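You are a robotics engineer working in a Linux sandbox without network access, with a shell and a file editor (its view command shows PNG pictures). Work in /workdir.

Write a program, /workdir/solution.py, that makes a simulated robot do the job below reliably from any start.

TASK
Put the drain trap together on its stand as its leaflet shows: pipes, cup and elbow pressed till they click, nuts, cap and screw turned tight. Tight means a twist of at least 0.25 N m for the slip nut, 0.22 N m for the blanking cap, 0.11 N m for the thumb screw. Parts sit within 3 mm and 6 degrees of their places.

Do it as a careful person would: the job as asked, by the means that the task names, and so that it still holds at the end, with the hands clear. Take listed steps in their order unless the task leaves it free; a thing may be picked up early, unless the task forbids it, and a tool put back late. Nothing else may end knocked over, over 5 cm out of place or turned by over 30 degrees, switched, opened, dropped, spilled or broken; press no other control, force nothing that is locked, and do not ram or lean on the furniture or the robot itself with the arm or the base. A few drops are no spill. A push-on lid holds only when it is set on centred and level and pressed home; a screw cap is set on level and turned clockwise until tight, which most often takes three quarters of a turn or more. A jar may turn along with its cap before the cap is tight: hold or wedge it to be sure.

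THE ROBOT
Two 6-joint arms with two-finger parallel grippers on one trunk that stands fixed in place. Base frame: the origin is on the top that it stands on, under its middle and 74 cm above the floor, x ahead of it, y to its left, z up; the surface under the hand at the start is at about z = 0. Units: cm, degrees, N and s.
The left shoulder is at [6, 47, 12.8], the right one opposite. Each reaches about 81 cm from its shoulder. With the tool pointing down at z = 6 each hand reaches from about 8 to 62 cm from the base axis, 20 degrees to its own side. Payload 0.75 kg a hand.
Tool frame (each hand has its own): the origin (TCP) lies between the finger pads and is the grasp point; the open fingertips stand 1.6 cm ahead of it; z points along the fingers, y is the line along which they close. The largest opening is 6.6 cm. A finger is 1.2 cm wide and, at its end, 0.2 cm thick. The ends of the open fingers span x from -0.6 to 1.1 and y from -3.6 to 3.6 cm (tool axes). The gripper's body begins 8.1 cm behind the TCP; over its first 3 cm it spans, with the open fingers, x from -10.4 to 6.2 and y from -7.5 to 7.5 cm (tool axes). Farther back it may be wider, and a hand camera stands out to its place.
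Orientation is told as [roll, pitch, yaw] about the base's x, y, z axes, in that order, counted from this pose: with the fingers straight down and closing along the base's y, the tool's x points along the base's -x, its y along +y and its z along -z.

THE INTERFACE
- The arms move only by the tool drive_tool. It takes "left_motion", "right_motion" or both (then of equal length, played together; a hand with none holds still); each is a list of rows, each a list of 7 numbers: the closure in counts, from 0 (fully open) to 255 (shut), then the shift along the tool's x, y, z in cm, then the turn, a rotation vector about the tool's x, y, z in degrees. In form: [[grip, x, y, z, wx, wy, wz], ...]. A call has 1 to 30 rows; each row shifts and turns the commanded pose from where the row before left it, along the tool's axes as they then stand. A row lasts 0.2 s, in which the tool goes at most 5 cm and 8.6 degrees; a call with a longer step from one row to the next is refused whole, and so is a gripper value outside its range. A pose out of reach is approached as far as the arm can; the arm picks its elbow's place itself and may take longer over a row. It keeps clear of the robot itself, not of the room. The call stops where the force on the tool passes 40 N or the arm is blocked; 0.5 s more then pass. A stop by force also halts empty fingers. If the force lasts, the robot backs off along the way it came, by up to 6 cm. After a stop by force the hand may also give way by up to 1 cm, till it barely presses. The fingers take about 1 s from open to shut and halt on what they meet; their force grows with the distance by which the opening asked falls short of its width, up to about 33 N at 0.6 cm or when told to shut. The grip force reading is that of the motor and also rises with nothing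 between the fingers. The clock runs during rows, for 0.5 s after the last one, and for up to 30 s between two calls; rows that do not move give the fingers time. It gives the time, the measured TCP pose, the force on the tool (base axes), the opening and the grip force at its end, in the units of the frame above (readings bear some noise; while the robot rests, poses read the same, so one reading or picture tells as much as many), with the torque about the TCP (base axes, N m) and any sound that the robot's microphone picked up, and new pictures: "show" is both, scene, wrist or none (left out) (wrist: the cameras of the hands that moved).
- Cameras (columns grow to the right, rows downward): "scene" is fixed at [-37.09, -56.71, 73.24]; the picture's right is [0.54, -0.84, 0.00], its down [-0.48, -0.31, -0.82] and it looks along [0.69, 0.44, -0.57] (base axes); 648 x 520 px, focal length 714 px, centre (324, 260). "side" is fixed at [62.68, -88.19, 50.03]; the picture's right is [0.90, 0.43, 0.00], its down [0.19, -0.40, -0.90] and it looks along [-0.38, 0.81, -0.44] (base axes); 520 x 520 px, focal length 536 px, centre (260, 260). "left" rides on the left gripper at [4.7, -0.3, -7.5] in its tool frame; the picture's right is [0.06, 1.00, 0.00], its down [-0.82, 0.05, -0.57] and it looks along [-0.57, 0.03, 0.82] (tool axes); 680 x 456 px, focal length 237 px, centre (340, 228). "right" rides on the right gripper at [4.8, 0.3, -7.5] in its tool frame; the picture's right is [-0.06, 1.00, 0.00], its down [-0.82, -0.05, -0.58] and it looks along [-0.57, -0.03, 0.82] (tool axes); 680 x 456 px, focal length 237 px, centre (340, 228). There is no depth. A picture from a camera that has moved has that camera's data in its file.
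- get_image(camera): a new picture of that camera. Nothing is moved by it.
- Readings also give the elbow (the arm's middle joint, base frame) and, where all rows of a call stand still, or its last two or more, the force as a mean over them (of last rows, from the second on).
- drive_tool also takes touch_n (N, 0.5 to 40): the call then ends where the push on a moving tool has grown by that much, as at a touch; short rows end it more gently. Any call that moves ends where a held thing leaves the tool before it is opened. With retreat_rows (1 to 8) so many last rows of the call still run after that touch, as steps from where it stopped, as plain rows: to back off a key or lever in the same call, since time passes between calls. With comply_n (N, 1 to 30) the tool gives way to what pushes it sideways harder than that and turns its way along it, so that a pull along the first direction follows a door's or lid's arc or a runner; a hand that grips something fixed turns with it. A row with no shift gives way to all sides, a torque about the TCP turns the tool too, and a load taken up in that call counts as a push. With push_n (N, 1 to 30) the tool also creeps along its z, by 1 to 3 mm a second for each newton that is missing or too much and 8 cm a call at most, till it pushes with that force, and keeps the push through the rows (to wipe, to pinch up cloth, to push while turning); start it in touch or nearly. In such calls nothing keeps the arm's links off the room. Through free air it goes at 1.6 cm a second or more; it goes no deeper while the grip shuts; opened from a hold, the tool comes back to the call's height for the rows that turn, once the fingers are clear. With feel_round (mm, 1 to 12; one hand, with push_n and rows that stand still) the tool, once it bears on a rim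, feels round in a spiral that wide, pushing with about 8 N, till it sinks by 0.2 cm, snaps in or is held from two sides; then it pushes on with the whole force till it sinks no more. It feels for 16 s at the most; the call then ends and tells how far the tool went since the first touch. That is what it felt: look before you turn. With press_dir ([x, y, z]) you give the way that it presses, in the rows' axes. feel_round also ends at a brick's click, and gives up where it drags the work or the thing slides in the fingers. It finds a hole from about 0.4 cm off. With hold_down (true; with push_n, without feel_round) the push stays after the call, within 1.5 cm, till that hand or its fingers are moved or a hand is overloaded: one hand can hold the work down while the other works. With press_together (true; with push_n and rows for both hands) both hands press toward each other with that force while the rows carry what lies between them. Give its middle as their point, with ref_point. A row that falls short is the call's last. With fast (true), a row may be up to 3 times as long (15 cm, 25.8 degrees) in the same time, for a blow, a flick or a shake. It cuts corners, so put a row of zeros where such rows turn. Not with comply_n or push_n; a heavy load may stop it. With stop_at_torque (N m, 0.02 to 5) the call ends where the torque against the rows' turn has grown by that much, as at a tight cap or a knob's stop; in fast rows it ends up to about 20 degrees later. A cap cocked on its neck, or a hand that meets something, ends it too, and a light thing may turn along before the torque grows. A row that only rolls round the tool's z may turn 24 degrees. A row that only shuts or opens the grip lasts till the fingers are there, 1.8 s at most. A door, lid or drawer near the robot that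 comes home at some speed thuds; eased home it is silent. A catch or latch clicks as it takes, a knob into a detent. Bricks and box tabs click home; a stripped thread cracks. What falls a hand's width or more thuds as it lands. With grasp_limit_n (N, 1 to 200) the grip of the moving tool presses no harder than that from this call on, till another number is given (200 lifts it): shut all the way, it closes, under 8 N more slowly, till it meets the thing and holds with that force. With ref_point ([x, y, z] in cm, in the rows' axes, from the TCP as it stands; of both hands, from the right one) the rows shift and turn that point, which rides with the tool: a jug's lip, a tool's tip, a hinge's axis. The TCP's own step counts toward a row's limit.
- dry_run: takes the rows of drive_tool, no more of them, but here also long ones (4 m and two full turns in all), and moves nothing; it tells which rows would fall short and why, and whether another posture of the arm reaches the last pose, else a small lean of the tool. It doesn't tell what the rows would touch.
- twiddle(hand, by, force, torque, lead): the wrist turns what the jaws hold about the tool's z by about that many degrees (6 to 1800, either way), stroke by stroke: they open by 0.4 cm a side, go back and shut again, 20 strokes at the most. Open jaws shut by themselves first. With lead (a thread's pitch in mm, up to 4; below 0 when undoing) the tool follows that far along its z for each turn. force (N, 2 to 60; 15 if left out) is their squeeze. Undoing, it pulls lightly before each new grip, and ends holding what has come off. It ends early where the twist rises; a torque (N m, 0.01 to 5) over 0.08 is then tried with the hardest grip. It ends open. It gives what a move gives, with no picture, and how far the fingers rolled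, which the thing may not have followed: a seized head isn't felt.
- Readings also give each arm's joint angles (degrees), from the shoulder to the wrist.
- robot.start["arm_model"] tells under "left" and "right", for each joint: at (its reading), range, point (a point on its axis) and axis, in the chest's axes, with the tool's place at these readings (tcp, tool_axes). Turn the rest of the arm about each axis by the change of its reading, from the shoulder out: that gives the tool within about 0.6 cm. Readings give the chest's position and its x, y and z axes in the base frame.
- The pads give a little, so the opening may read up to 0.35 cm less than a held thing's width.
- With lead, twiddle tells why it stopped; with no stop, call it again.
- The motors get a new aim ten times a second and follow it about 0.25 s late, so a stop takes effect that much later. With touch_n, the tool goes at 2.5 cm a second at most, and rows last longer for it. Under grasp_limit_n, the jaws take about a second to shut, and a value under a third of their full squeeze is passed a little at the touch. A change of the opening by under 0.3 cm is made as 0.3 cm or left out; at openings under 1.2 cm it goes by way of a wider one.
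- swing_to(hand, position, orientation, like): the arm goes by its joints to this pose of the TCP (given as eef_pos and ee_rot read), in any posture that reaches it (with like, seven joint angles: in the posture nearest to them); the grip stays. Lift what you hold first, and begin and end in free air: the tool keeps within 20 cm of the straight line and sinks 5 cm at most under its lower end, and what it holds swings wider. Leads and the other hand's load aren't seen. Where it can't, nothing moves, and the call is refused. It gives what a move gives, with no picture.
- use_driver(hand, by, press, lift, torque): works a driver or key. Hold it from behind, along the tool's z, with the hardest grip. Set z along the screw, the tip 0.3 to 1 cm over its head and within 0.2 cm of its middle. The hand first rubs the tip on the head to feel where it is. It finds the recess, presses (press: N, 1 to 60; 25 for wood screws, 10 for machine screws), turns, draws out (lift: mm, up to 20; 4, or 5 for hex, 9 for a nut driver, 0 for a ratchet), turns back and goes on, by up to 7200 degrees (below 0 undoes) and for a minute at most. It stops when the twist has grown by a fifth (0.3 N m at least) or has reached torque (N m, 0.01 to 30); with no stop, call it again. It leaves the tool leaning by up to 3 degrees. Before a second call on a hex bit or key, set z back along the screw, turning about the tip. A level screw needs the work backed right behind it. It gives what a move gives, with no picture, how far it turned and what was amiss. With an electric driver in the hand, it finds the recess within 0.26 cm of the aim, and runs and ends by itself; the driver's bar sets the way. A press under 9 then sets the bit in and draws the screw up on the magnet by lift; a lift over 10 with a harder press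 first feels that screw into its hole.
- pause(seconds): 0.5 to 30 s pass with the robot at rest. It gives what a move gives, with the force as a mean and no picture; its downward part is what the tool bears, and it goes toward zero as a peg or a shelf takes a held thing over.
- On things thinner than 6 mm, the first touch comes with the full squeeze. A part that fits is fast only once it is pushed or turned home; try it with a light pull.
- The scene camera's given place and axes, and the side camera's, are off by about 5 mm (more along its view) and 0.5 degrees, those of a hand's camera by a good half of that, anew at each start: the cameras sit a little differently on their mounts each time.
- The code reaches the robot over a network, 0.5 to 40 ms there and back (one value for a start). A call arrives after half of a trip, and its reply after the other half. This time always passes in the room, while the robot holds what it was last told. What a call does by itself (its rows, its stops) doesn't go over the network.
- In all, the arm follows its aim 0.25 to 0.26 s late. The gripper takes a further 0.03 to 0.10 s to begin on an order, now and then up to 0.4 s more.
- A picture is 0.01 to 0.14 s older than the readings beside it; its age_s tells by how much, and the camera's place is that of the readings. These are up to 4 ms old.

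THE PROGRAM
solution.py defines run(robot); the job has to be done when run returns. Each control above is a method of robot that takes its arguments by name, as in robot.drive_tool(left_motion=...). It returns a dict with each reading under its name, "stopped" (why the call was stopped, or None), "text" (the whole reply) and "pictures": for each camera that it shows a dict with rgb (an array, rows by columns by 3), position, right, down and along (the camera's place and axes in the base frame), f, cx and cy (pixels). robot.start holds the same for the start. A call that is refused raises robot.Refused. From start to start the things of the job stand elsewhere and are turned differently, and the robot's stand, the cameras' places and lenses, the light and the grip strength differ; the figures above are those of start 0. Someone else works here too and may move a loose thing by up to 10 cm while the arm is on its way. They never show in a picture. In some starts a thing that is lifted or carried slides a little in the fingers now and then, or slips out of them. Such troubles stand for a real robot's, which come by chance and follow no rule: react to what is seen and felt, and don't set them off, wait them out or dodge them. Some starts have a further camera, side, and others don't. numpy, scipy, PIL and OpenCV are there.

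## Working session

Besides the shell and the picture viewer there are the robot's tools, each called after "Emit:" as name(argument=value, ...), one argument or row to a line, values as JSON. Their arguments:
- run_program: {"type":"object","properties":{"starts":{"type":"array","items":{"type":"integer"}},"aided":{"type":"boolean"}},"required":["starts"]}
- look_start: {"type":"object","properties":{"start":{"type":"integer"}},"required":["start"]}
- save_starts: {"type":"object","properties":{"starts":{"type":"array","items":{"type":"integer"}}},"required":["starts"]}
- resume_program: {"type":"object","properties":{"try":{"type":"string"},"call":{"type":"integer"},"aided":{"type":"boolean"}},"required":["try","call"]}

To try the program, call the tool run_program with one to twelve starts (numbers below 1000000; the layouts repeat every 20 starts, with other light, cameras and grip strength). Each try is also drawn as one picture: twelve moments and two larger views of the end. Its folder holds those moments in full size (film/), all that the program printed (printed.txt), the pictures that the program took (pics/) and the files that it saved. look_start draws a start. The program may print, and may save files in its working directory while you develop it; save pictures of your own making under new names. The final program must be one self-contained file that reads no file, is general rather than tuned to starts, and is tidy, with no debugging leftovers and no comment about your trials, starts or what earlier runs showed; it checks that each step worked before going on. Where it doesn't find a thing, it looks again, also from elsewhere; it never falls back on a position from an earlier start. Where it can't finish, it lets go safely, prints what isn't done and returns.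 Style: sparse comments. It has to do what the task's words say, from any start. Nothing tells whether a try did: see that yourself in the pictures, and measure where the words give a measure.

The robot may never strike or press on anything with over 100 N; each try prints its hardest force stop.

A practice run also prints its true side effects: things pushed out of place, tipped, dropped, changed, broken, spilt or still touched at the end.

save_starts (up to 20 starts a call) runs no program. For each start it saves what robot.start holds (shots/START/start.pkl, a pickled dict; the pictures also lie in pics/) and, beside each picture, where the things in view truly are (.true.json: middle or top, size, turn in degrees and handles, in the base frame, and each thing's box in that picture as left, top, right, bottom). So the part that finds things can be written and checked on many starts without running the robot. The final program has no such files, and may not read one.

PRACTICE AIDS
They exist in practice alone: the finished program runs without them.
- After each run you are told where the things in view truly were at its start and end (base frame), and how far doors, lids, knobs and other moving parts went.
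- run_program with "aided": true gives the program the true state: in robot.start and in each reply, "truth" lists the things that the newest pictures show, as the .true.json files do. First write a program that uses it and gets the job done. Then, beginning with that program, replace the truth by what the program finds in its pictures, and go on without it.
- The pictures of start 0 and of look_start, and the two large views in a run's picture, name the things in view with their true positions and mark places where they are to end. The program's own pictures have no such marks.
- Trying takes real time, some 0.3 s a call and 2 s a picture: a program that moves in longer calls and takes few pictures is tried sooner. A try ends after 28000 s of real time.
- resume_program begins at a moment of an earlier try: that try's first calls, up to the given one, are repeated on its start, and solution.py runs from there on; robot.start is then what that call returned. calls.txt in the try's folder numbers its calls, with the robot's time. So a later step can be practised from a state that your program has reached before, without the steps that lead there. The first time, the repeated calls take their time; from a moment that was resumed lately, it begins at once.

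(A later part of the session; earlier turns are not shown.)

```bash
cd /workdir; cat src/l_fit.py
```

```text
# ---------------------------------------------------------------- fitting parts

PECKS = [np.zeros(3)] + [np.array([math.cos(a * DEG), math.sin(a * DEG), 0]) for a in (0, 180, 60, 240, 120, 300)]
GENTLE, PUSH, WRIST_FRICTION = 12, 9, 0.04


class Fitter(Handler):
    def at_stand(self, arm):
        self.park(self.other(arm))
        self.landmarks, self.host = STAND, None
        arm.loosen()

    def unlatched(self):
        """How many of the push fits on the trap are not home."""
        return max(sum(part.placed for part in self.parts if part.kind == "push") - self.ears.snaps + self.ears.pops, 0)

    def height(self, arm):
        return (arm.tool @ arm.held.in_hand)[2, 3] - arm.held.seat[2, 3]

    def over(self, arm, seat, height):
        """The tool pose that has the held part at a height over its seat."""
        return arm.leaned(shifted(seat, height * EZ) @ inv(arm.held.in_hand), apply(arm.held.in_hand, -arm.held.half * EZ))

    def hover(self, arm, seat, height):
        arm.settle(self.over(arm, seat, height), 0.07, apply(arm.held.in_hand, -arm.held.half * EZ), (1, 1, 0.3))

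    def size_up(self, arm, seat):
        """Holds the part beside its seat, where the camera sees both whole; gives the seat as it is seen."""
        part, host = arm.held, arm.held.host
        self.at_stand(arm)
        ahead, far = unit((seat @ inv(part.in_hand))[:3, 0] * [1, 1, 0]), 2.4 + 0.5 * part.radius
        options = [(self.over(arm, shifted(seat, far * (side * cross(EZ, ahead) - back * ahead)), part.lift + up), 0.25 * up + 1.5 * (1 - back))
                   for side in (-1, 1) for back in (1, 0.3) for up in (0.5, 2, 4)]
        tools = np.array([T for T, _ in options])
        joints = arm.inverse(tools)
        cost = [extra + 6 * apart(T, seat @ inv(part.in_hand))[1] for T, extra in options] + 3 * np.exp(-self.free(arm, joints, self.obstacles(arm)) / 0.7)
        self.travel(arm, tools[np.argmin(cost + 20 * (arm.room(joints) < 0))])
        arm.glide(arm.tool, rest=1)
        view = self.check_hold(arm)
        if not host:
            return seat
        blockers = SCREENS + STAND + self.part_solids([host]) + part.solids(arm.tool @ part.in_hand)
        fit = search([view], edges_for(host.shapes, blockers), host.T, spread((0.12, 0.12, 0.04), 0.4), 600, 2, 3)
        note("host", host.name, view, fit, fit.T[:3, 3] - host.seat[:3, 3])
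        if fit.score > 0.3:
            host.T, self.host = pose(np.r_[fit.T[:2, 3], host.T[2, 3]], host.T[:3, :3]), host
        return shifted(seat, (host.T[:3, 3] - host.seat[:3, 3]) * [1, 1, 0] * (fit.score > 0.3))

    def aim_over(self, arm, seat):
        part = arm.held
        self.travel(arm, self.over(arm, seat, part.lift + 0.2))
        for count in range(3):
            self.check_hold(arm, True)
            off = norm((apply(arm.tool @ part.in_hand, -part.half * EZ) - seat[:3, 3])[:2])
            self.hover(arm, seat, part.lift - 0.5)
            if count and off < 0.12:
                break

    def lower(self, arm, seat, goal, caught=0.55):
        """Takes the held part straight down to a height over its seat; gives how far it stays short."""
        for height in np.linspace(self.height(arm), goal, int(abs(self.height(arm) - goal) / 0.7) + 2)[1:]:
            reply = arm.glide(self.over(arm, seat, height), 0.5, rest=2, touching=height < arm.held.lift - 0.9)
            note("down", height, (arm.tool @ arm.held.in_hand)[:3, 3] - seat[:3, 3], arm.force)
            if reply["stopped"] or self.height(arm) > height + caught:
                break
        return self.height(arm) - goal

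    def peck(self, arm, seat, rim, goal, radius):
        """Tries places round the seat till the held part gets past a rim, toward a height; gives the place where it did."""
        for way in PECKS:
            place = shifted(seat, radius * turns(2, arm.joints[0]) @ way)
            if way.any():
                height = max(self.height(arm), rim) + 0.4
                arm.glide(shifted(arm.tool, 0.5 * EZ), 0.5, rest=1)
                self.hover(arm, place, height)
            if self.lower(arm, place, goal) < 0.55 * (rim - goal):
                return place
        raise Trouble("the %s does not find its way in" % arm.held.name)

    def press(self, arm):
        """Pushes straight down, harder step by step, till no joint is open."""
        start, sunk = arm.tool, 0
        for force in range(15, 32, 4):
            arm.bear(shifted(start, sunk * EZ), force)
            sunk = min(arm.tool[2, 3] - start[2, 3], 0)
            note("pressed", force, untwist(arm.tool @ inv(start), apply(start, EZ)), arm.force, self.unlatched())
            if not self.unlatched() or sunk < -0.9:
                break
        for share in (1, 0.5, 0):    # easing off from where the hand has got to takes the side load off
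            arm.bear(arm.tool, share * force)
            note("eased", untwist(arm.tool @ inv(start), apply(start, EZ)), arm.force, self.unlatched())

    def push_in(self, arm, seat):
        """Presses the held part home, as hard as the fingers can without its sliding in them."""
        part = arm.held
        self.lower(arm, self.peck(arm, seat, part.rim, part.rim - 0.65, 0.2), 0.15)
        part.T, part.placed = seat, True
        self.press(arm)
        arm.loosen()
        return True

    def slip_over(self, arm, seat):
        """Takes the held nut down over the seal, which may hang on the pipe's shoulder, and then over that shoulder."""
        start = arm.held.start
        self.peck(arm, seat, start + 1.3, start + 0.65, 0.25)
        try:
            self.peck(arm, seat, start + 0.7, start - 0.1, 0.12)
        except Trouble:
            self.lower(arm, seat, start - 0.1)

    def start_thread(self, arm, seat):
        """Sets the tip of the held screw into its hole. Where it stands on the rim, turning it lets it slide in."""
        place, way = self.peck(arm, seat, arm.held.rim, arm.held.rim - 0.7, 0.14), 1 if arm.q[5] < 0.5 else -1
        arm.fingers(0, GENTLE)
        touch = self.lower(arm, place, 0.1) + 0.1
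        note("!touch", arm.held)
        for turn in np.arange(1, 6) * 32 * DEG:
            if self.height(arm) < max(min(touch - 0.25, 0.42), 0.3):
                break
            arm.glide(self.over(arm, place @ pose(R=turns(2, -way * turn)), 0.1), rest=1, touching=True)
            note("wiggle", touch, self.height(arm), arm.force)
        arm.fingers(0)
        self.check_hold(arm, True)
        return self.height(arm) < 0.5

    def set_in(self, arm, seat):
        """Takes the held part from over its seat down into it; tells whether it got there."""
        part = arm.held
        if part.kind == "push":
            return self.push_in(arm, seat)
        if part.slender:
            return self.start_thread(arm, seat)
        if part.rim:
            return self.peck(arm, seat, part.rim, part.start, 0.16) is not None
        goal = part.start - 0.1
        if part.sink:
            goal = part.start + 0.05 - part.half - apply(inv(part.in_hand), hand_balls(0)[0])[:, 2].min()
        if part.name == "slip nut":
            self.slip_over(arm, seat)
        elif self.lower(arm, seat, goal) > 0.4 and part.kind != "ring":
            arm.feel_round(8)
        self.check_hold(arm, True)
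        T = arm.tool @ part.in_hand
        off, tilt = norm(apply(T, -part.half * EZ)[:2] - part.seat[:2, 3]), angle(T[:3, 2], EZ)
        note("set", self.height(arm) - goal, off, tilt / DEG)
        return self.height(arm) - goal < (0.9 if part.name == "slip nut" else 0.6) and off < 0.5 and tilt < 12 * DEG

    def put(self, part):
        """Fetches a part, sets it in its place, lets go and looks at how it sits."""
        grips = Grips(self, part)
        arm, seat = self.fetch(grips)
        note("held", part)
        before = part.in_hand
        seat = self.size_up(arm, seat)
        if not alike(part, before, part.in_hand, 2) and np.isinf(grips.seat_costs(arm, inv(part.in_hand)[None], np.array([arm.gap + 0.1])).min()):
            raise Trouble("the %s has slid in the fingers" % part.name)
        self.aim_over(arm, seat)
        if not self.set_in(arm, seat):
            raise Trouble("the %s does not go in" % part.name)
        note("!down", part)
        arm.relax()
        part.T = shifted(seat, min(part.start, 1) * EZ)
        self.let_go(arm, part, 0.95 if part.sink else 1.2, part.lift - part.start + 2)
        if not self.review(part, self.look(arm)):
            raise Trouble("the %s does not sit in its place" % part.name)
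        note("put", part)

    def spy(self, part, view, T):
        """Fits a part in a picture near a pose on the trap; fit.seen tells whether it is there."""
        scene = STAND + SCREENS + self.part_solids([part])
        edges_of = edges_for(part.shapes, scene + self.prepare(view).hidden_by)
        starts = [T, T @ FLIP] if part in self.parts[1:3] and not part.done and self.unlatched() else [T]
        fits = [search([view], edges_of, start, spread((0.18, 0.18, 0.45), (3, 3, 9) if len(part.spins) == 1 else 3), 1500, 3) for start in starts]
        if part.name == "pipe seal":
            shoulder = shifted(part.seat, (part.start - 1.4) * EZ)
            hooked = [shoulder @ pose(R=turns(2, a) @ turns(1, tilt * DEG)) for a in np.arange(8) * math.pi / 4 for tilt in (8, 22)]
            fits = [refine([view], edges_of, start, spread(0.2, 5)) for start in hooked + [part.seat]]
        for fit in fits:
            fit.merit = evidence(part, fit, view, scene)
        fit = max(fits, key=lambda fit: fit.merit - 4 * (fit.T[2, 2] < 0))
        fit.seen = fit.count > 20 and (fit.score > 0.3 and fit.merit > 2 or fit.score > 0.45 and part.colour not in VIVID and fit.merit > -4)
        note("spy", view.arm.name, part.name, view, fit, fit.merit, fit.T[:3, 3] - part.seat[:3, 3], angle(fit.T[:3, 2], EZ) / DEG)
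        return fit

    def review(self, part, view=None):
        """Looks, if need be from several sides, whether a part is on its place, and notes what is found."""
        T, views, astray = shifted(part.seat, 0 if part.done else min(part.start, 1) * EZ), [], []
        T = T if part.T is None else pose(T[:3, 3], part.T[:3, :3] if len(part.spins) == 1 else None)
        part.T, part.placed = T, True
        for _ in range(3):
            views.append(view or self.sight(T[:3, 3], 13, (15, 40), views))
            fit, view = self.spy(part, views[-1], T), None
            off, tilt = fit.T[:3, 3] - part.seat[:3, 3], angle(fit.T[:3, 2], EZ)
            high = 1.3 if part.torque else 0.45 if part.kind == "lay" else 0.9
            if fit.seen and (part.name == "pipe seal" or norm(off[:2]) < 0.5 + 0.2 * bool(part.sink) and off[2] < high and tilt < (25 if part.torque else 10) * DEG):
                part.T = fit.T
                return True
            astray += [fit.T] if fit.seen else []
            if len(astray) == 2:
                break
        part.T = astray[-1] if astray else None
        part.placed = part.done = False
        return False

    def from_above(self, part, G, opening, sweeping=False, spins=range(0, 360, 15)):
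        """The arm and the spin of the grip G along a fitted part's axis, and how far that grip can turn on."""
        G, best = np.array([pose(R=turns(2, -a * DEG)) @ G for a in spins]), (np.inf,)
        solids = self.obstacles(but=[part] if sweeping else self.stack(part))
        for graze, arm in itertools.product((0, 0.3), self.arms):
            tools = [np.array([arm.leaned(T @ g) for g in G]) for T in (part.T, pose(part.seat[:3, 3], part.T[:3, :3]))]
            cost = np.maximum(*[rate(self, arm, T, np.full(len(G), opening), solids, None, graze) for T in tools])
            cost += 20 * angle(tools[1][0, :3, 2], -part.T[:3, 2]) + 20 * graze
            roll = arm.inverse(tools[0])[:, 5]
            for first, n in itertools.product(range(len(G)), range(3, 18) if sweeping else (0,)):
                span = (first + np.arange(n + 1)) % len(G)
                value = cost[span].max() + (2.0 / n if sweeping else 0.1 * abs(roll[first] - arm.joints[5]))
                if roll[span[-1]] >= roll[first] and value < best[0]:
                    best = value, arm, G[first], n * 15
        if not np.isfinite(best[0]):
            raise Trouble("no hand reaches the %s from above" % part.name)
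        return best[1:]

    def stack(self, part):
        """The parts that share an axis with this one, in the order in which they go on."""
        return [other for other in self.parts if norm((other.seat - part.seat)[:2, 3]) < 1]

    def come_down(self, arm, T, gap):
        """Brings the empty fingers to a pose on the trap from above."""
        self.at_stand(arm)
        arm.opening, arm.grip = gap, counts(gap)
        self.travel(arm, arm.leaned(shifted(T, 3.5 * EZ)))
        for back in (1.6, 0):
            self.look(arm)
            arm.settle(arm.leaned(shifted(T, back * EZ)), 0.08, 1.5 * EZ, (1, 1, 0.3))

    def press_home(self, part):
        """Presses with the fingertips on the middle of a stack's top part, till the joints under it stay clicked.

        Tells whether one of them came open again at the last try."""
        height, gap, closing = part.top
        part.T = pose(np.r_[part.T[:2, 3], part.seat[2, 3]], part.seat[:3, :3])
        arm, G, _ = self.from_above(part, pose((0, 0, height - part.half + 2.15), DOWN) @ pose((-0.33, 0, 0)), gap + 0.3)
        self.come_down(arm, part.T @ G, gap)
        if closing:
            arm.fingers(0, 10)
        for _ in range(5):
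            for T in (part.T, part.seat):
                arm.glide(arm.leaned(shifted(T @ G, -0.7 * EZ)), 0.4, rest=1, touching=True)
            pops = self.ears.pops
            self.press(arm)
            if closing or self.ears.pops == pops or not self.unlatched():
                break
            arm.glide(arm.leaned(shifted(part.T @ G, 0.3 * EZ)), 0.4, rest=1)
        note("!home", part)
        self.let_go(arm, part, 0.8 * closing, 4)
        arm.loosen()
        if not self.review(part, self.look(arm)) or self.unlatched() and part.T[2, 3] - part.seat[2, 3] > 0.4:
            raise Trouble("the %s does not click home" % part.name)
        return self.ears.pops > pops

    def swivel(self, elbow):
        """Turns the elbow on its pipe till its spout points the right way."""
        F, width, depth = elbow.holds[0]
        for _ in range(4):
            R = elbow.T[:3, :3] @ elbow.seat[:3, :3].T
            off = math.atan2(R[1, 0], R[0, 0]) / DEG
            note("swivel", off, elbow)
            if abs(off) < 3.3:
                return
            elbow.T = pose(elbow.seat[:3, 3], turns(2, off * DEG) @ elbow.seat[:3, :3])
            arm, G, _ = self.from_above(elbow, F @ pose((0, 0, depth), DOWN), width + 1.3, spins=(0, 180))
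            self.at_stand(arm)
            self.grab(arm, elbow, G, width, width + 1.3, 200)
            arm.bear(arm.tool, PUSH)
            arm.roll(off + math.copysign(0.5, off), 3)
            arm.relax()
            elbow.T[:3, :3] = elbow.seat[:3, :3]
            self.let_go(arm, elbow, 1.2, 4)
            if not self.review(elbow, self.look(arm)):
                break
        raise Trouble("the elbow does not point the right way")

    def centre(self, part):
        """Nudges a ring that lies off its middle, with a fingertip on either side of it."""
        for count in range(4):
            off = (part.T[:3, 3] - part.host.T[:3, 3]) * [1, 1, 0]
            note("centre", off, part)
            if norm(off) < 0.15 + 0.03 * count and angle(part.T[:3, 2], EZ) < 4.5 * DEG:
                return
            part.T = pose(part.T[:3, 3], turns(2, math.atan2(-off[0], off[1])))
            arm, G, _ = self.from_above(part, pose((0, 0, part.seat[2, 3] - part.T[2, 3] + 1.05), DOWN) @ pose((-0.33, 0, 0)), OPEN, spins=(0, 180))
            self.come_down(arm, shifted(part.T @ G, -0.3 * off), OPEN)
            arm.settle(arm.leaned(shifted(part.T @ G, -off)), 0.07, 1.5 * EZ, (1, 1, 0.3))
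            arm.fingers(0, 4)
            note("caliper", arm.gap)
            self.let_go(arm, part, 1.2, 4)
            if not self.review(part, self.look(arm)):
                break
        raise Trouble("the %s does not lie in the middle" % part.name)

    def steady(self, cup, driver, T):
        """Holds the cup from the side with the other hand, clear of the driver that is to turn in the pose T."""
        arm, width, cup.T = self.other(driver), cup.holds[0][1], cup.seat.copy()
        G = np.array([pose((0, 0, 2.65 - cup.half), turns(2, a) @ DOWN @ turns(1, tilt * DEG)) @ pose((-0.28, 0, -0.85))
                      for a in cup.spins for tilt in (78, 88)])
        swept = [solid for a in cup.spins[::3] for solid in self.arm_solids(driver, driver.inverse(T @ pose(R=turns(2, a))))]
        solids, cost = self.obstacles(but=[cup]) + swept, np.zeros(len(G))
        for back, gap in ((0, OPEN), (0, width), (5.5, OPEN)):
            cost += rate(self, arm, cup.T @ G @ pose((0, 0, -back)), np.full(len(G), gap), solids, np.isfinite(cost))
        joints = arm.inverse(cup.T @ G)
        cost += 3 * np.exp(-np.maximum(self.free(arm, joints, swept, OPEN), 0)) + 0.3 * np.abs(joints[:, 3])
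        if np.isinf(cost.min()):
            raise Trouble("no hand can hold the " + cup.name)
        note("steady", arm.name, cost.min(), np.isfinite(cost).sum(), (joints[np.argmin(cost)] / DEG).round().tolist())
        arm.loosen()
        self.grab(arm, cup, G[np.argmin(cost)], width, OPEN, 15)
        note("!steady", cup)
        arm.held, cup.T = None, cup.seat.copy()

    def stroke(self, arm, part, sweep):
        """Turns the held part on by up to sweep degrees; tells whether it has come tight."""
        start = arm.q[5]
        arm.bear(arm.tool, PUSH)
        reply = arm.roll(sweep, 12 if self.height(arm) > 0.45 or part.slender else 6, stop_at_torque=0.05 + 0.35 * part.torque)
        note("piece", (arm.q[5] - start) / DEG, self.height(arm), arm.force, arm.twist, self.unlatched())
        note("!stroke", part)
        tight = (reply["stopped"] or arm.twist > 0.8 * part.torque) and self.snug(arm, part)
        arm.relax()
        return tight

    def snug(self, arm, part):
        """Turns on in small steps with the hardest grip, till the twist is well over what the part needs."""
        twists, count, need = [], 4 if part.slender else 2, WRIST_FRICTION + part.torque
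        while len(twists) < 14 and arm.room(arm.joints) > -3 * DEG:
            arm.roll(*[1.5 if part.slender or max(twists, default=0) < 0.8 * part.torque else 0.7] * 2)
            twists.append(arm.twist)
            if sum(twists[-count:]) / count > need + 0.25 * part.torque + 0.01:
                break
        note("snug", np.array(twists))
        return np.convolve(twists + [0], np.ones(count + 1) / (count + 1)).max() > need or sum(twists[-count:]) / count > need + 0.25 * part.torque

    def tighten(self, part):
        """Screws a part down stroke by stroke. The thumb screw would turn the cup along, so the other hand holds that."""
        (F, width, depth), cup = part.holds[0], self.parts[8]
        play, rise = (0.07, 0.25) if part.slender else (0.2, 1.3)
        part.T, opening = shifted(part.seat, np.clip(part.T[:3, 3] - part.seat[:3, 3], (-play, -play, 0), (play, play, rise))), min(width + 1.3, OPEN)
        arm, G, sweep = self.from_above(part, F @ pose((0, 0, depth + 0.35 * part.slender), DOWN), opening, True)
        self.at_stand(arm)
        if part.slender:
            self.steady(cup, arm, arm.leaned(part.T @ G))
        self.grab(arm, part, G, width, opening, 200)
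        for _ in range(int((1500 if part.slender else 2400) / sweep) + 3):
            start = arm.q[5]
            tight = self.stroke(arm, part, sweep)
            part.T, arm.held = pose((arm.tool @ inv(G))[:3, 3]), None
            arm.fingers(min(arm.gap + 1.1, OPEN))
            if tight:
                break
            part.T = shifted(part.seat, 0.1 * EZ) if part.slender else part.T
            arm.roll((start - arm.aim[5]) / DEG, 20)
            arm.loosen()
            fit = self.watch(arm, part, spread(0.07, 0.5) if part.slender else spread(0.15, 1.5))
            if fit.score > 0.2:
                part.T = pose(fit.T[:3, 3])
            note("turning", part)
            arm.settle(arm.leaned(part.T @ G), 0.15 - 0.05 * part.slender, tries=3)
            arm.relax()
            arm.fingers(0)
            if abs(arm.gap - width) > 0.6:
                raise Trouble("the fingers missed the " + part.name)
            arm.hold(part, inv(arm.tool) @ part.T)
        self.let_go(arm, part, 0, part.lift + 1)
        if part.slender:
            self.let_go(self.other(arm), cup, 1.5, 6)
        arm.loosen()
        seated = self.review(part, self.look(arm))
        note("tight", part)
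        if not tight or not seated or part.T[2, 3] - part.seat[2, 3] > 0.45 + 0.25 * part.slender:
            raise Trouble("the %s does not come down tight" % part.name)
```

```bash
cd /workdir; cat src/m_job.py src/k_handle.py
```

```text
# ---------------------------------------------------------------- the job

class Job(Fitter):
    def steps(self):
        """The leaflet's order. Both nuts go on before either is turned, as they take the seals down."""
        washer, long_pipe, short_pipe, cap, seal, other_seal, nut, other_nut, cup, elbow, gasket, flange, screw, dome = self.parts
        return [(self.place, washer), (self.click, long_pipe), (self.click, short_pipe), (self.screw_on, cap), (self.place, seal),
                (self.place, other_seal), (self.place, nut), (self.place, other_nut), (self.screw_on, nut), (self.screw_on, other_nut),
                (self.click, cup), (self.click, elbow), (self.lay_true, gasket), (self.place, flange), (self.screw_on, screw), (self.place, dome)]

    def empty_hands(self, but=None):
        for arm in self.arms:
            if arm.held and arm.held is not but:
                self.lay_down(Grips(self, arm.held), arm)

    def place(self, part):
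        if part.placed:
            return
        if all(arm.held is not part for arm in self.arms):
            if part.T is None:
                self.survey()
            self.choose_twin(part)
            if part.T is None and self.review(part):
                return
            if part.T is None:
                raise Trouble("the %s is not to be found" % part.name)
        self.put(part)

    def choose_twin(self, part):
        """Of two like parts, the inlet gets the one that lies on its side."""
        for twin in self.parts:
            if twin.name == part.name and twin is not part and not twin.placed and twin.T is not None:
                if part.T is None or (twin.T[1, 3] - part.T[1, 3]) * (part.seat[1, 3] - twin.seat[1, 3]) > 0:
                    part.T, twin.T = twin.T, part.T

    def click(self, part):
        self.place(part)
        if self.unlatched():
            self.press_home(part)
        part.T, part.done = pose(part.seat[:3, 3], turns(2, math.atan2(part.T[1, 0], part.T[0, 0]))), True

    def screw_on(self, part):
        self.place(part)
        self.tighten(part)
        part.T, part.done = part.seat.copy(), True

    def lay_true(self, part):
        self.place(part)
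        self.centre(part)
        part.T, part.done = pose(np.r_[part.T[:2, 3], part.seat[2, 3]]), True

    def audit(self):
        """Looks whether the top part of each stack is still there."""
        self.ears.alarm, self.landmarks, self.host = False, STAND, None
        for base in self.parts[:3]:
            for part in reversed(self.stack(base)):
                if part.placed:
                    T = part.T
                    if self.review(part):
                        part.T = T if part.done else part.T
                        break

    def secure(self, near):
        """Presses the push fits home again after one was heard to give, first those near the last work."""
        for pipe in sorted(self.parts[1:3], key=lambda pipe: norm((pipe.seat - near.seat)[:2, 3])):
            for part in reversed(self.stack(pipe)):
                if self.unlatched() and part.placed and part.top:
                    T = part.T
                    if self.review(part):
                        gave = self.press_home(part)
                        part.T = T if part.done else part.T
                        if gave:
                            return
                        break

    def check_over(self):
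        """Looks at the finished trap once more; tells whether all is there and home."""
        elbow = self.parts[9]
        self.audit()
        if elbow.placed and self.review(elbow):
            self.swivel(elbow)
        if self.unlatched():
            raise Trouble("a push fit is not clicked home")
        return all(part.finished() for part in self.parts)

    def recover(self, count):
        for arm in sorted(self.arms, key=lambda arm: bool(arm.held)):
            self.withdraw(arm)
        if count % 3 == 0:
            self.empty_hands()
            self.ears.alarm = True

    def work(self):
        """Always takes the first step that is still open, and tries it again where it fails."""
        failures, failed, part, screw = {part: 0 for part in self.parts}, None, self.parts[0], self.parts[12]
        while True:
            try:
                if failed:
                    self.recover(failures[failed])
                if self.ears.alarm:
                    self.audit()
                if self.unlatched() and screw.done == screw.placed and not any(arm.held for arm in self.arms):    # a loose screw takes no push
                    self.secure(part)
                step, part = next(((step, part) for step, part in self.steps() if not (part.placed if step == self.place else part.done)), (None, part))
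                self.empty_hands(but=part)
                if step:
                    step(part)
                    note("step", part)
                elif self.check_over():
                    return
                failed = None
            except (Trouble, self.robot.Refused) as trouble:
                print("Trouble: %s." % trouble)
                failed = part
                note("TROUBLE", str(trouble), failed)
                failures[failed] += 1
                if failures[failed] > 12:
                    raise Trouble(str(trouble))
                if failures[failed] % 4 == 0 and not failed.placed:
                    failed.T = None

    def stand_clear(self):
        for arm in self.arms:
            try:
                self.withdraw(arm)
                if arm.held:
                    self.lay_down(Grips(self, arm.held), arm)
                self.park(arm)
            except (Trouble, self.robot.Refused) as trouble:
                print("While standing clear: %s." % trouble)


def run(robot):
    job = Job(robot)
    try:
        job.find_stand()
        job.work()
    except Trouble as trouble:
        print("Stopped: %s. Not done: %s." % (trouble, ", ".join(part.name for part in job.parts if not part.finished())))
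    job.stand_clear()


# ---------------------------------------------------------------- taking, passing and carrying parts

FLIP = pose(R=DOWN)


class Handler(Finder):
    def watch(self, arm, part, doubt):
        """Looks for a part that is not in this hand, near where it should be."""
        view = self.prepare(self.look(arm))
        blockers = SCREENS + STAND + self.part_solids([part]) + hand_solids(self.other(arm).tool, self.other(arm).gap)
        fit = search([view], edges_for(part.shapes, blockers), part.T, doubt, 1200, 3)
        fit.view = view
        note("watch", arm.name, part.name, view, fit, untwist(fit.T @ inv(part.T), part.T[:3, 3]))
        return fit

    def confirm(self, part, fit):
        """Makes sure that a loose part still lies as it did."""
        view, scene = fit.view, LANDMARKS + SCREENS + ROOM + self.part_solids([part])
        merit = evidence(part, fit, view, scene)
        rival = locate(part, [view], guesses(part, view, fit.T[:2, 3])[:8], scene)
        note("confirm", merit, rival.merit if rival else 0)
        if rival and rival.merit > max(1.25 * merit + 3, 5) and not alike(part, rival.T, fit.T, 3):
            part.T = rival.T
        elif fit.score < (0.4 if merit < 1 else 0.2):
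            part.T = None
        elif not alike(part, fit.T, part.T, 5):
            part.T = fit.T
        else:
            return
        raise Trouble("the %s does not lie as it did" % part.name)

    def grab(self, arm, part, G, width, opening, squeeze):
        """Comes to the part along the fingers, watching it, and closes on it."""
        passed, arm.opening, arm.grip = self.other(arm).held is part, opening, counts(opening)
        ready = arm.leaned(part.T @ G @ pose((0, 0, -5.5)))
        self.travel(arm, ready)
        arm.settle(ready, 0.3, tries=2)
        first = spread(0.4, 5) if passed else spread((0.2, 0.2, 0.35), 2) if part.placed else spread((0.5, 0.5, 0.2), 5)
        for back, doubt in ((2.4, first), (0, spread(0.15, 2))):
            fit = self.watch(arm, part, doubt * (0.15 if part.placed and part.slender else 1))
            if not passed and not part.placed:
                self.confirm(part, fit)
            if fit.score > 0.2:
                part.T = pose(fit.T[:3, 3], part.T[:3, :3]) if part.placed else fit.T
            elif back and not (part.placed and part.slender):
                raise Trouble("the %s is not to be seen" % part.name)
            if not part.placed and self.free(arm, arm.inverse(arm.leaned(part.T @ G))[None], self.trap_solids(), opening)[0] < -0.7:
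                raise Trouble("the trap is in the way to the " + part.name)
            arm.glide(arm.leaned(part.T @ G @ pose((0, 0, -back))), 1.0, rest=1)
            if back:
                arm.settle(arm.leaned(part.T @ G @ pose((0, 0, -back))), 0.3, tries=2)
        off, tip = apart(arm.tool, part.T @ G)[0], apply(part.T @ G, 1.56 * EZ)
        flat = part.kind == "ring" and not part.sink and not passed and tip[2] - ground(tip) < 0.55
        if off < 0.8:
            off = arm.settle(arm.leaned(part.T @ G), 0.13, scale=(1, 1, 0.3 if flat else 1), tries=3)
        if off > 0.5:
            raise Trouble("the hand is held off the " + part.name)
        sink = max(tip[2] - ground(tip), 0) + 0.15 if flat else part.sink
        if sink:
            arm.glide(shifted(part.T @ G, -sink * EZ), 0.3, rest=2, touching=True)
        if sink or part.placed:
            arm.bear(arm.tool, -4 * flat)
        T = inv(arm.tool) @ part.T
        reply = arm.fingers(0, squeeze)
        note("grab", off, arm.gap, width, reply)
        if abs(arm.gap - width + 0.1) > min(0.4 if part.kind == "ring" else 0.6, 0.5 * width):
            raise Trouble("the fingers missed the " + part.name)
        T[:3, :3] = align(T[:3, 2], T[:3, 2] * [1, 0, 1]) @ T[:3, :3] if abs(G[2, 1]) < 0.01 else T[:3, :3]
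        T[1, 3] = inv(G)[1, 3]
        arm.hold(part, T)

    def check_hold(self, arm, trusting=False):
        """Measures how the part lies in the fingers, or with trusting only looks for a plain slide. Gives the picture."""
        part, view = arm.held, self.look(arm)
        T, R, scene = arm.tool @ part.in_hand, arm.tool[:3, :3], SCREENS + STAND + self.part_solids()
        edges_of, ring = edges_for(part.shapes, scene), part.kind == "ring"
        fit = search([view], edges_of, T, spread((0.2, 0.06, 0.2), (0.4, 1, 0.4) if ring else (1.5, 4, 1.5), R) * (0.04 if trusting else 1), 800, 3)
        slid = search([view], edges_of, T, spread((0.3, 0.1, 0.3), (3, 8, 3), R) if ring else spread((0.6, 0.1, 0.6), (4, 14, 4), R), 3000, 4)
        note("hold", arm.name, part.name, view, fit, untwist(inv(arm.tool) @ fit.T @ inv(part.in_hand), part.in_hand[:3, 3]), "wide", slid.score)
        if slid.score > fit.score + (0.13 if trusting else 0.08) and slid.count > 0.7 * fit.count:
            fit = slid
            note("slid", untwist(inv(arm.tool) @ fit.T @ inv(part.in_hand), part.in_hand[:3, 3]))
        elif trusting and fit.score > 0.25:
            return view
        if part in self.parts[1:3] and not trusting:
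            flipped = search([view], edges_of, fit.T @ FLIP, spread((0.3, 0.1, 0.3), (1.5, 4, 1.5), R), 800, 3)
            note("flipped", fit.score, flipped.score)
            fit = flipped if flipped.score > max(fit.score + 0.08, 0.4) else fit
        if fit.score < 0.35 and not ring:
            starts = [twist(np.r_[-back * R[:, 2], turn * DEG * R[:, 1]], apply(arm.tool, 0.9 * EZ)) @ T for turn in range(-40, 41, 20) for back in (0, 1.2)]
            fits = [fit] + [search([view], edges_of, start, spread((0.4, 0.1, 0.4), (3, 8, 3), R), 800, 2) for start in starts]
            merits = [evidence(part, other, view, scene) + 2 * (other is fit) for other in fits]
            fit = fits[int(np.argmax(merits))]
            note("swung", np.array(merits), fit, untwist(inv(arm.tool) @ fit.T @ inv(part.in_hand), part.in_hand[:3, 3]))
        if fit.score > 0.25:
            part.in_hand = inv(arm.tool) @ fit.T
        return view

    def pick(self, grips, arms):
        part = grips.part
        part.T, self.landmarks, self.host = upright_spin(part, part.T), LANDMARKS, None
        arm, G, width, opening = grips.pick(arms, part.tried)
        part.tried.append((arm, part.T @ G))
        self.park(self.other(arm))
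        arm.loosen()
        self.grab(arm, part, G, width, opening, part.squeeze)
        arm.glide(arm.within_reach(shifted(arm.tool, 4.5 * EZ)), 1.0, rest=1)
        self.check_hold(arm)
        part.tried.pop()
        return arm

    def hand_over(self, grips, giver):
        part, taker = grips.part, self.other(giver)
        T, G, width = grips.exchange(giver)
        self.travel(giver, T)
        self.check_hold(giver)
        part.T = giver.tool @ part.in_hand
        self.grab(taker, part, G, width, min(width + SPREAD_OPEN, OPEN), part.squeeze)
        giver.held = None
        self.let_go(giver, part, 1.2, 7)
        self.check_hold(taker)
        self.park(giver)
        return taker

    def let_go(self, arm, part, wider, back):
        """Opens the fingers and draws them back, at least till they are clear of the part."""
        arm.held, arm.opening = None, min(arm.gap + wider, OPEN)
        arm.fingers(arm.opening)
        tips = (apply(inv(arm.tool) @ part.T, part.skin) if part.T is not None else np.zeros((1, 3)))[:, 2].min()
        arm.glide(arm.leaned(arm.tool @ pose((0, 0, -min(max(back, 3.3 - tips), 9)))), 1.0, rest=1)

    def lay_down(self, grips, arm, taker=None):
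        """Sets the held part down on a free spot, which the taker is to reach."""
        part, self.landmarks, self.host = arm.held, LANDMARKS, None
        self.park(self.other(arm))
        for _ in range(3):
            (T, rest), before = grips.free_spot(arm, taker), part.in_hand
            self.travel(arm, arm.leaned(shifted(T, 3 * EZ)))
            self.check_hold(arm)
            if alike(part, before, part.in_hand, 2):
                break
        arm.glide(T, 0.5, rest=2)
        part.T = rest
        self.let_go(arm, part, 1.2, 5.5)
        part.T = self.watch(arm, part, spread((0.4, 0.4, 0.1), 4)).T

    def fetch(self, grips):
        """Takes the part up, into a hand that can bring it to its seat. Gives that arm and the part's pose there."""
        part = grips.part
        arm = next((arm for arm in self.arms if arm.held is part), None) or self.pick(grips, self.arms)
        for count in range(6):
            held, other = inv(part.in_hand), self.other(arm)
            cost = grips.seat_costs(arm, held[None], np.array([arm.gap + 0.1]))[0]
            passing = np.inf if part.sink else (grips.meeting(held, arm.gap + 0.15).min(1) + grips.outlook[other]).min()
            relay = grips.relay if (arm.tool @ part.in_hand)[2, 2] > 0.5 or np.isinf(passing) else np.inf
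            note("options", cost.min(), passing, relay)
            if cost.min() < min(passing, relay) + 0.3 + 0.5 * count ** 2:
                return arm, part.seat @ grips.spun[np.argmin(cost)]
            if passing < relay:
                arm = self.hand_over(grips, arm)
            else:
                self.lay_down(grips, arm, grips.fitter)
                arm = self.pick(grips, [grips.fitter])
        raise Trouble("no grip brings the %s to its place" % part.name)

    def withdraw(self, arm):
        """After a mishap: takes the hand clear of what it is near."""
        arm.relax()
        if arm.held and arm.held.placed:
            arm.held = None
        if not arm.held:
            arm.fingers(max(arm.opening, arm.gap))
        for way in ((arm.held.lift + 1) * EZ,) if arm.held else (-4 * arm.tool[:3, 2], 3 * EZ):
            near = self.free(arm, arm.joints[None], self.obstacles(arm) + (UNSEEN if any(part.T is None for part in self.parts) else []))[0] < 1.2
            goal = arm.leaned(shifted(arm.tool, way))
            if near and arm.room(arm.inverse(goal)) > -3 * DEG:
                arm.glide(goal, 0.8, rest=1)
```

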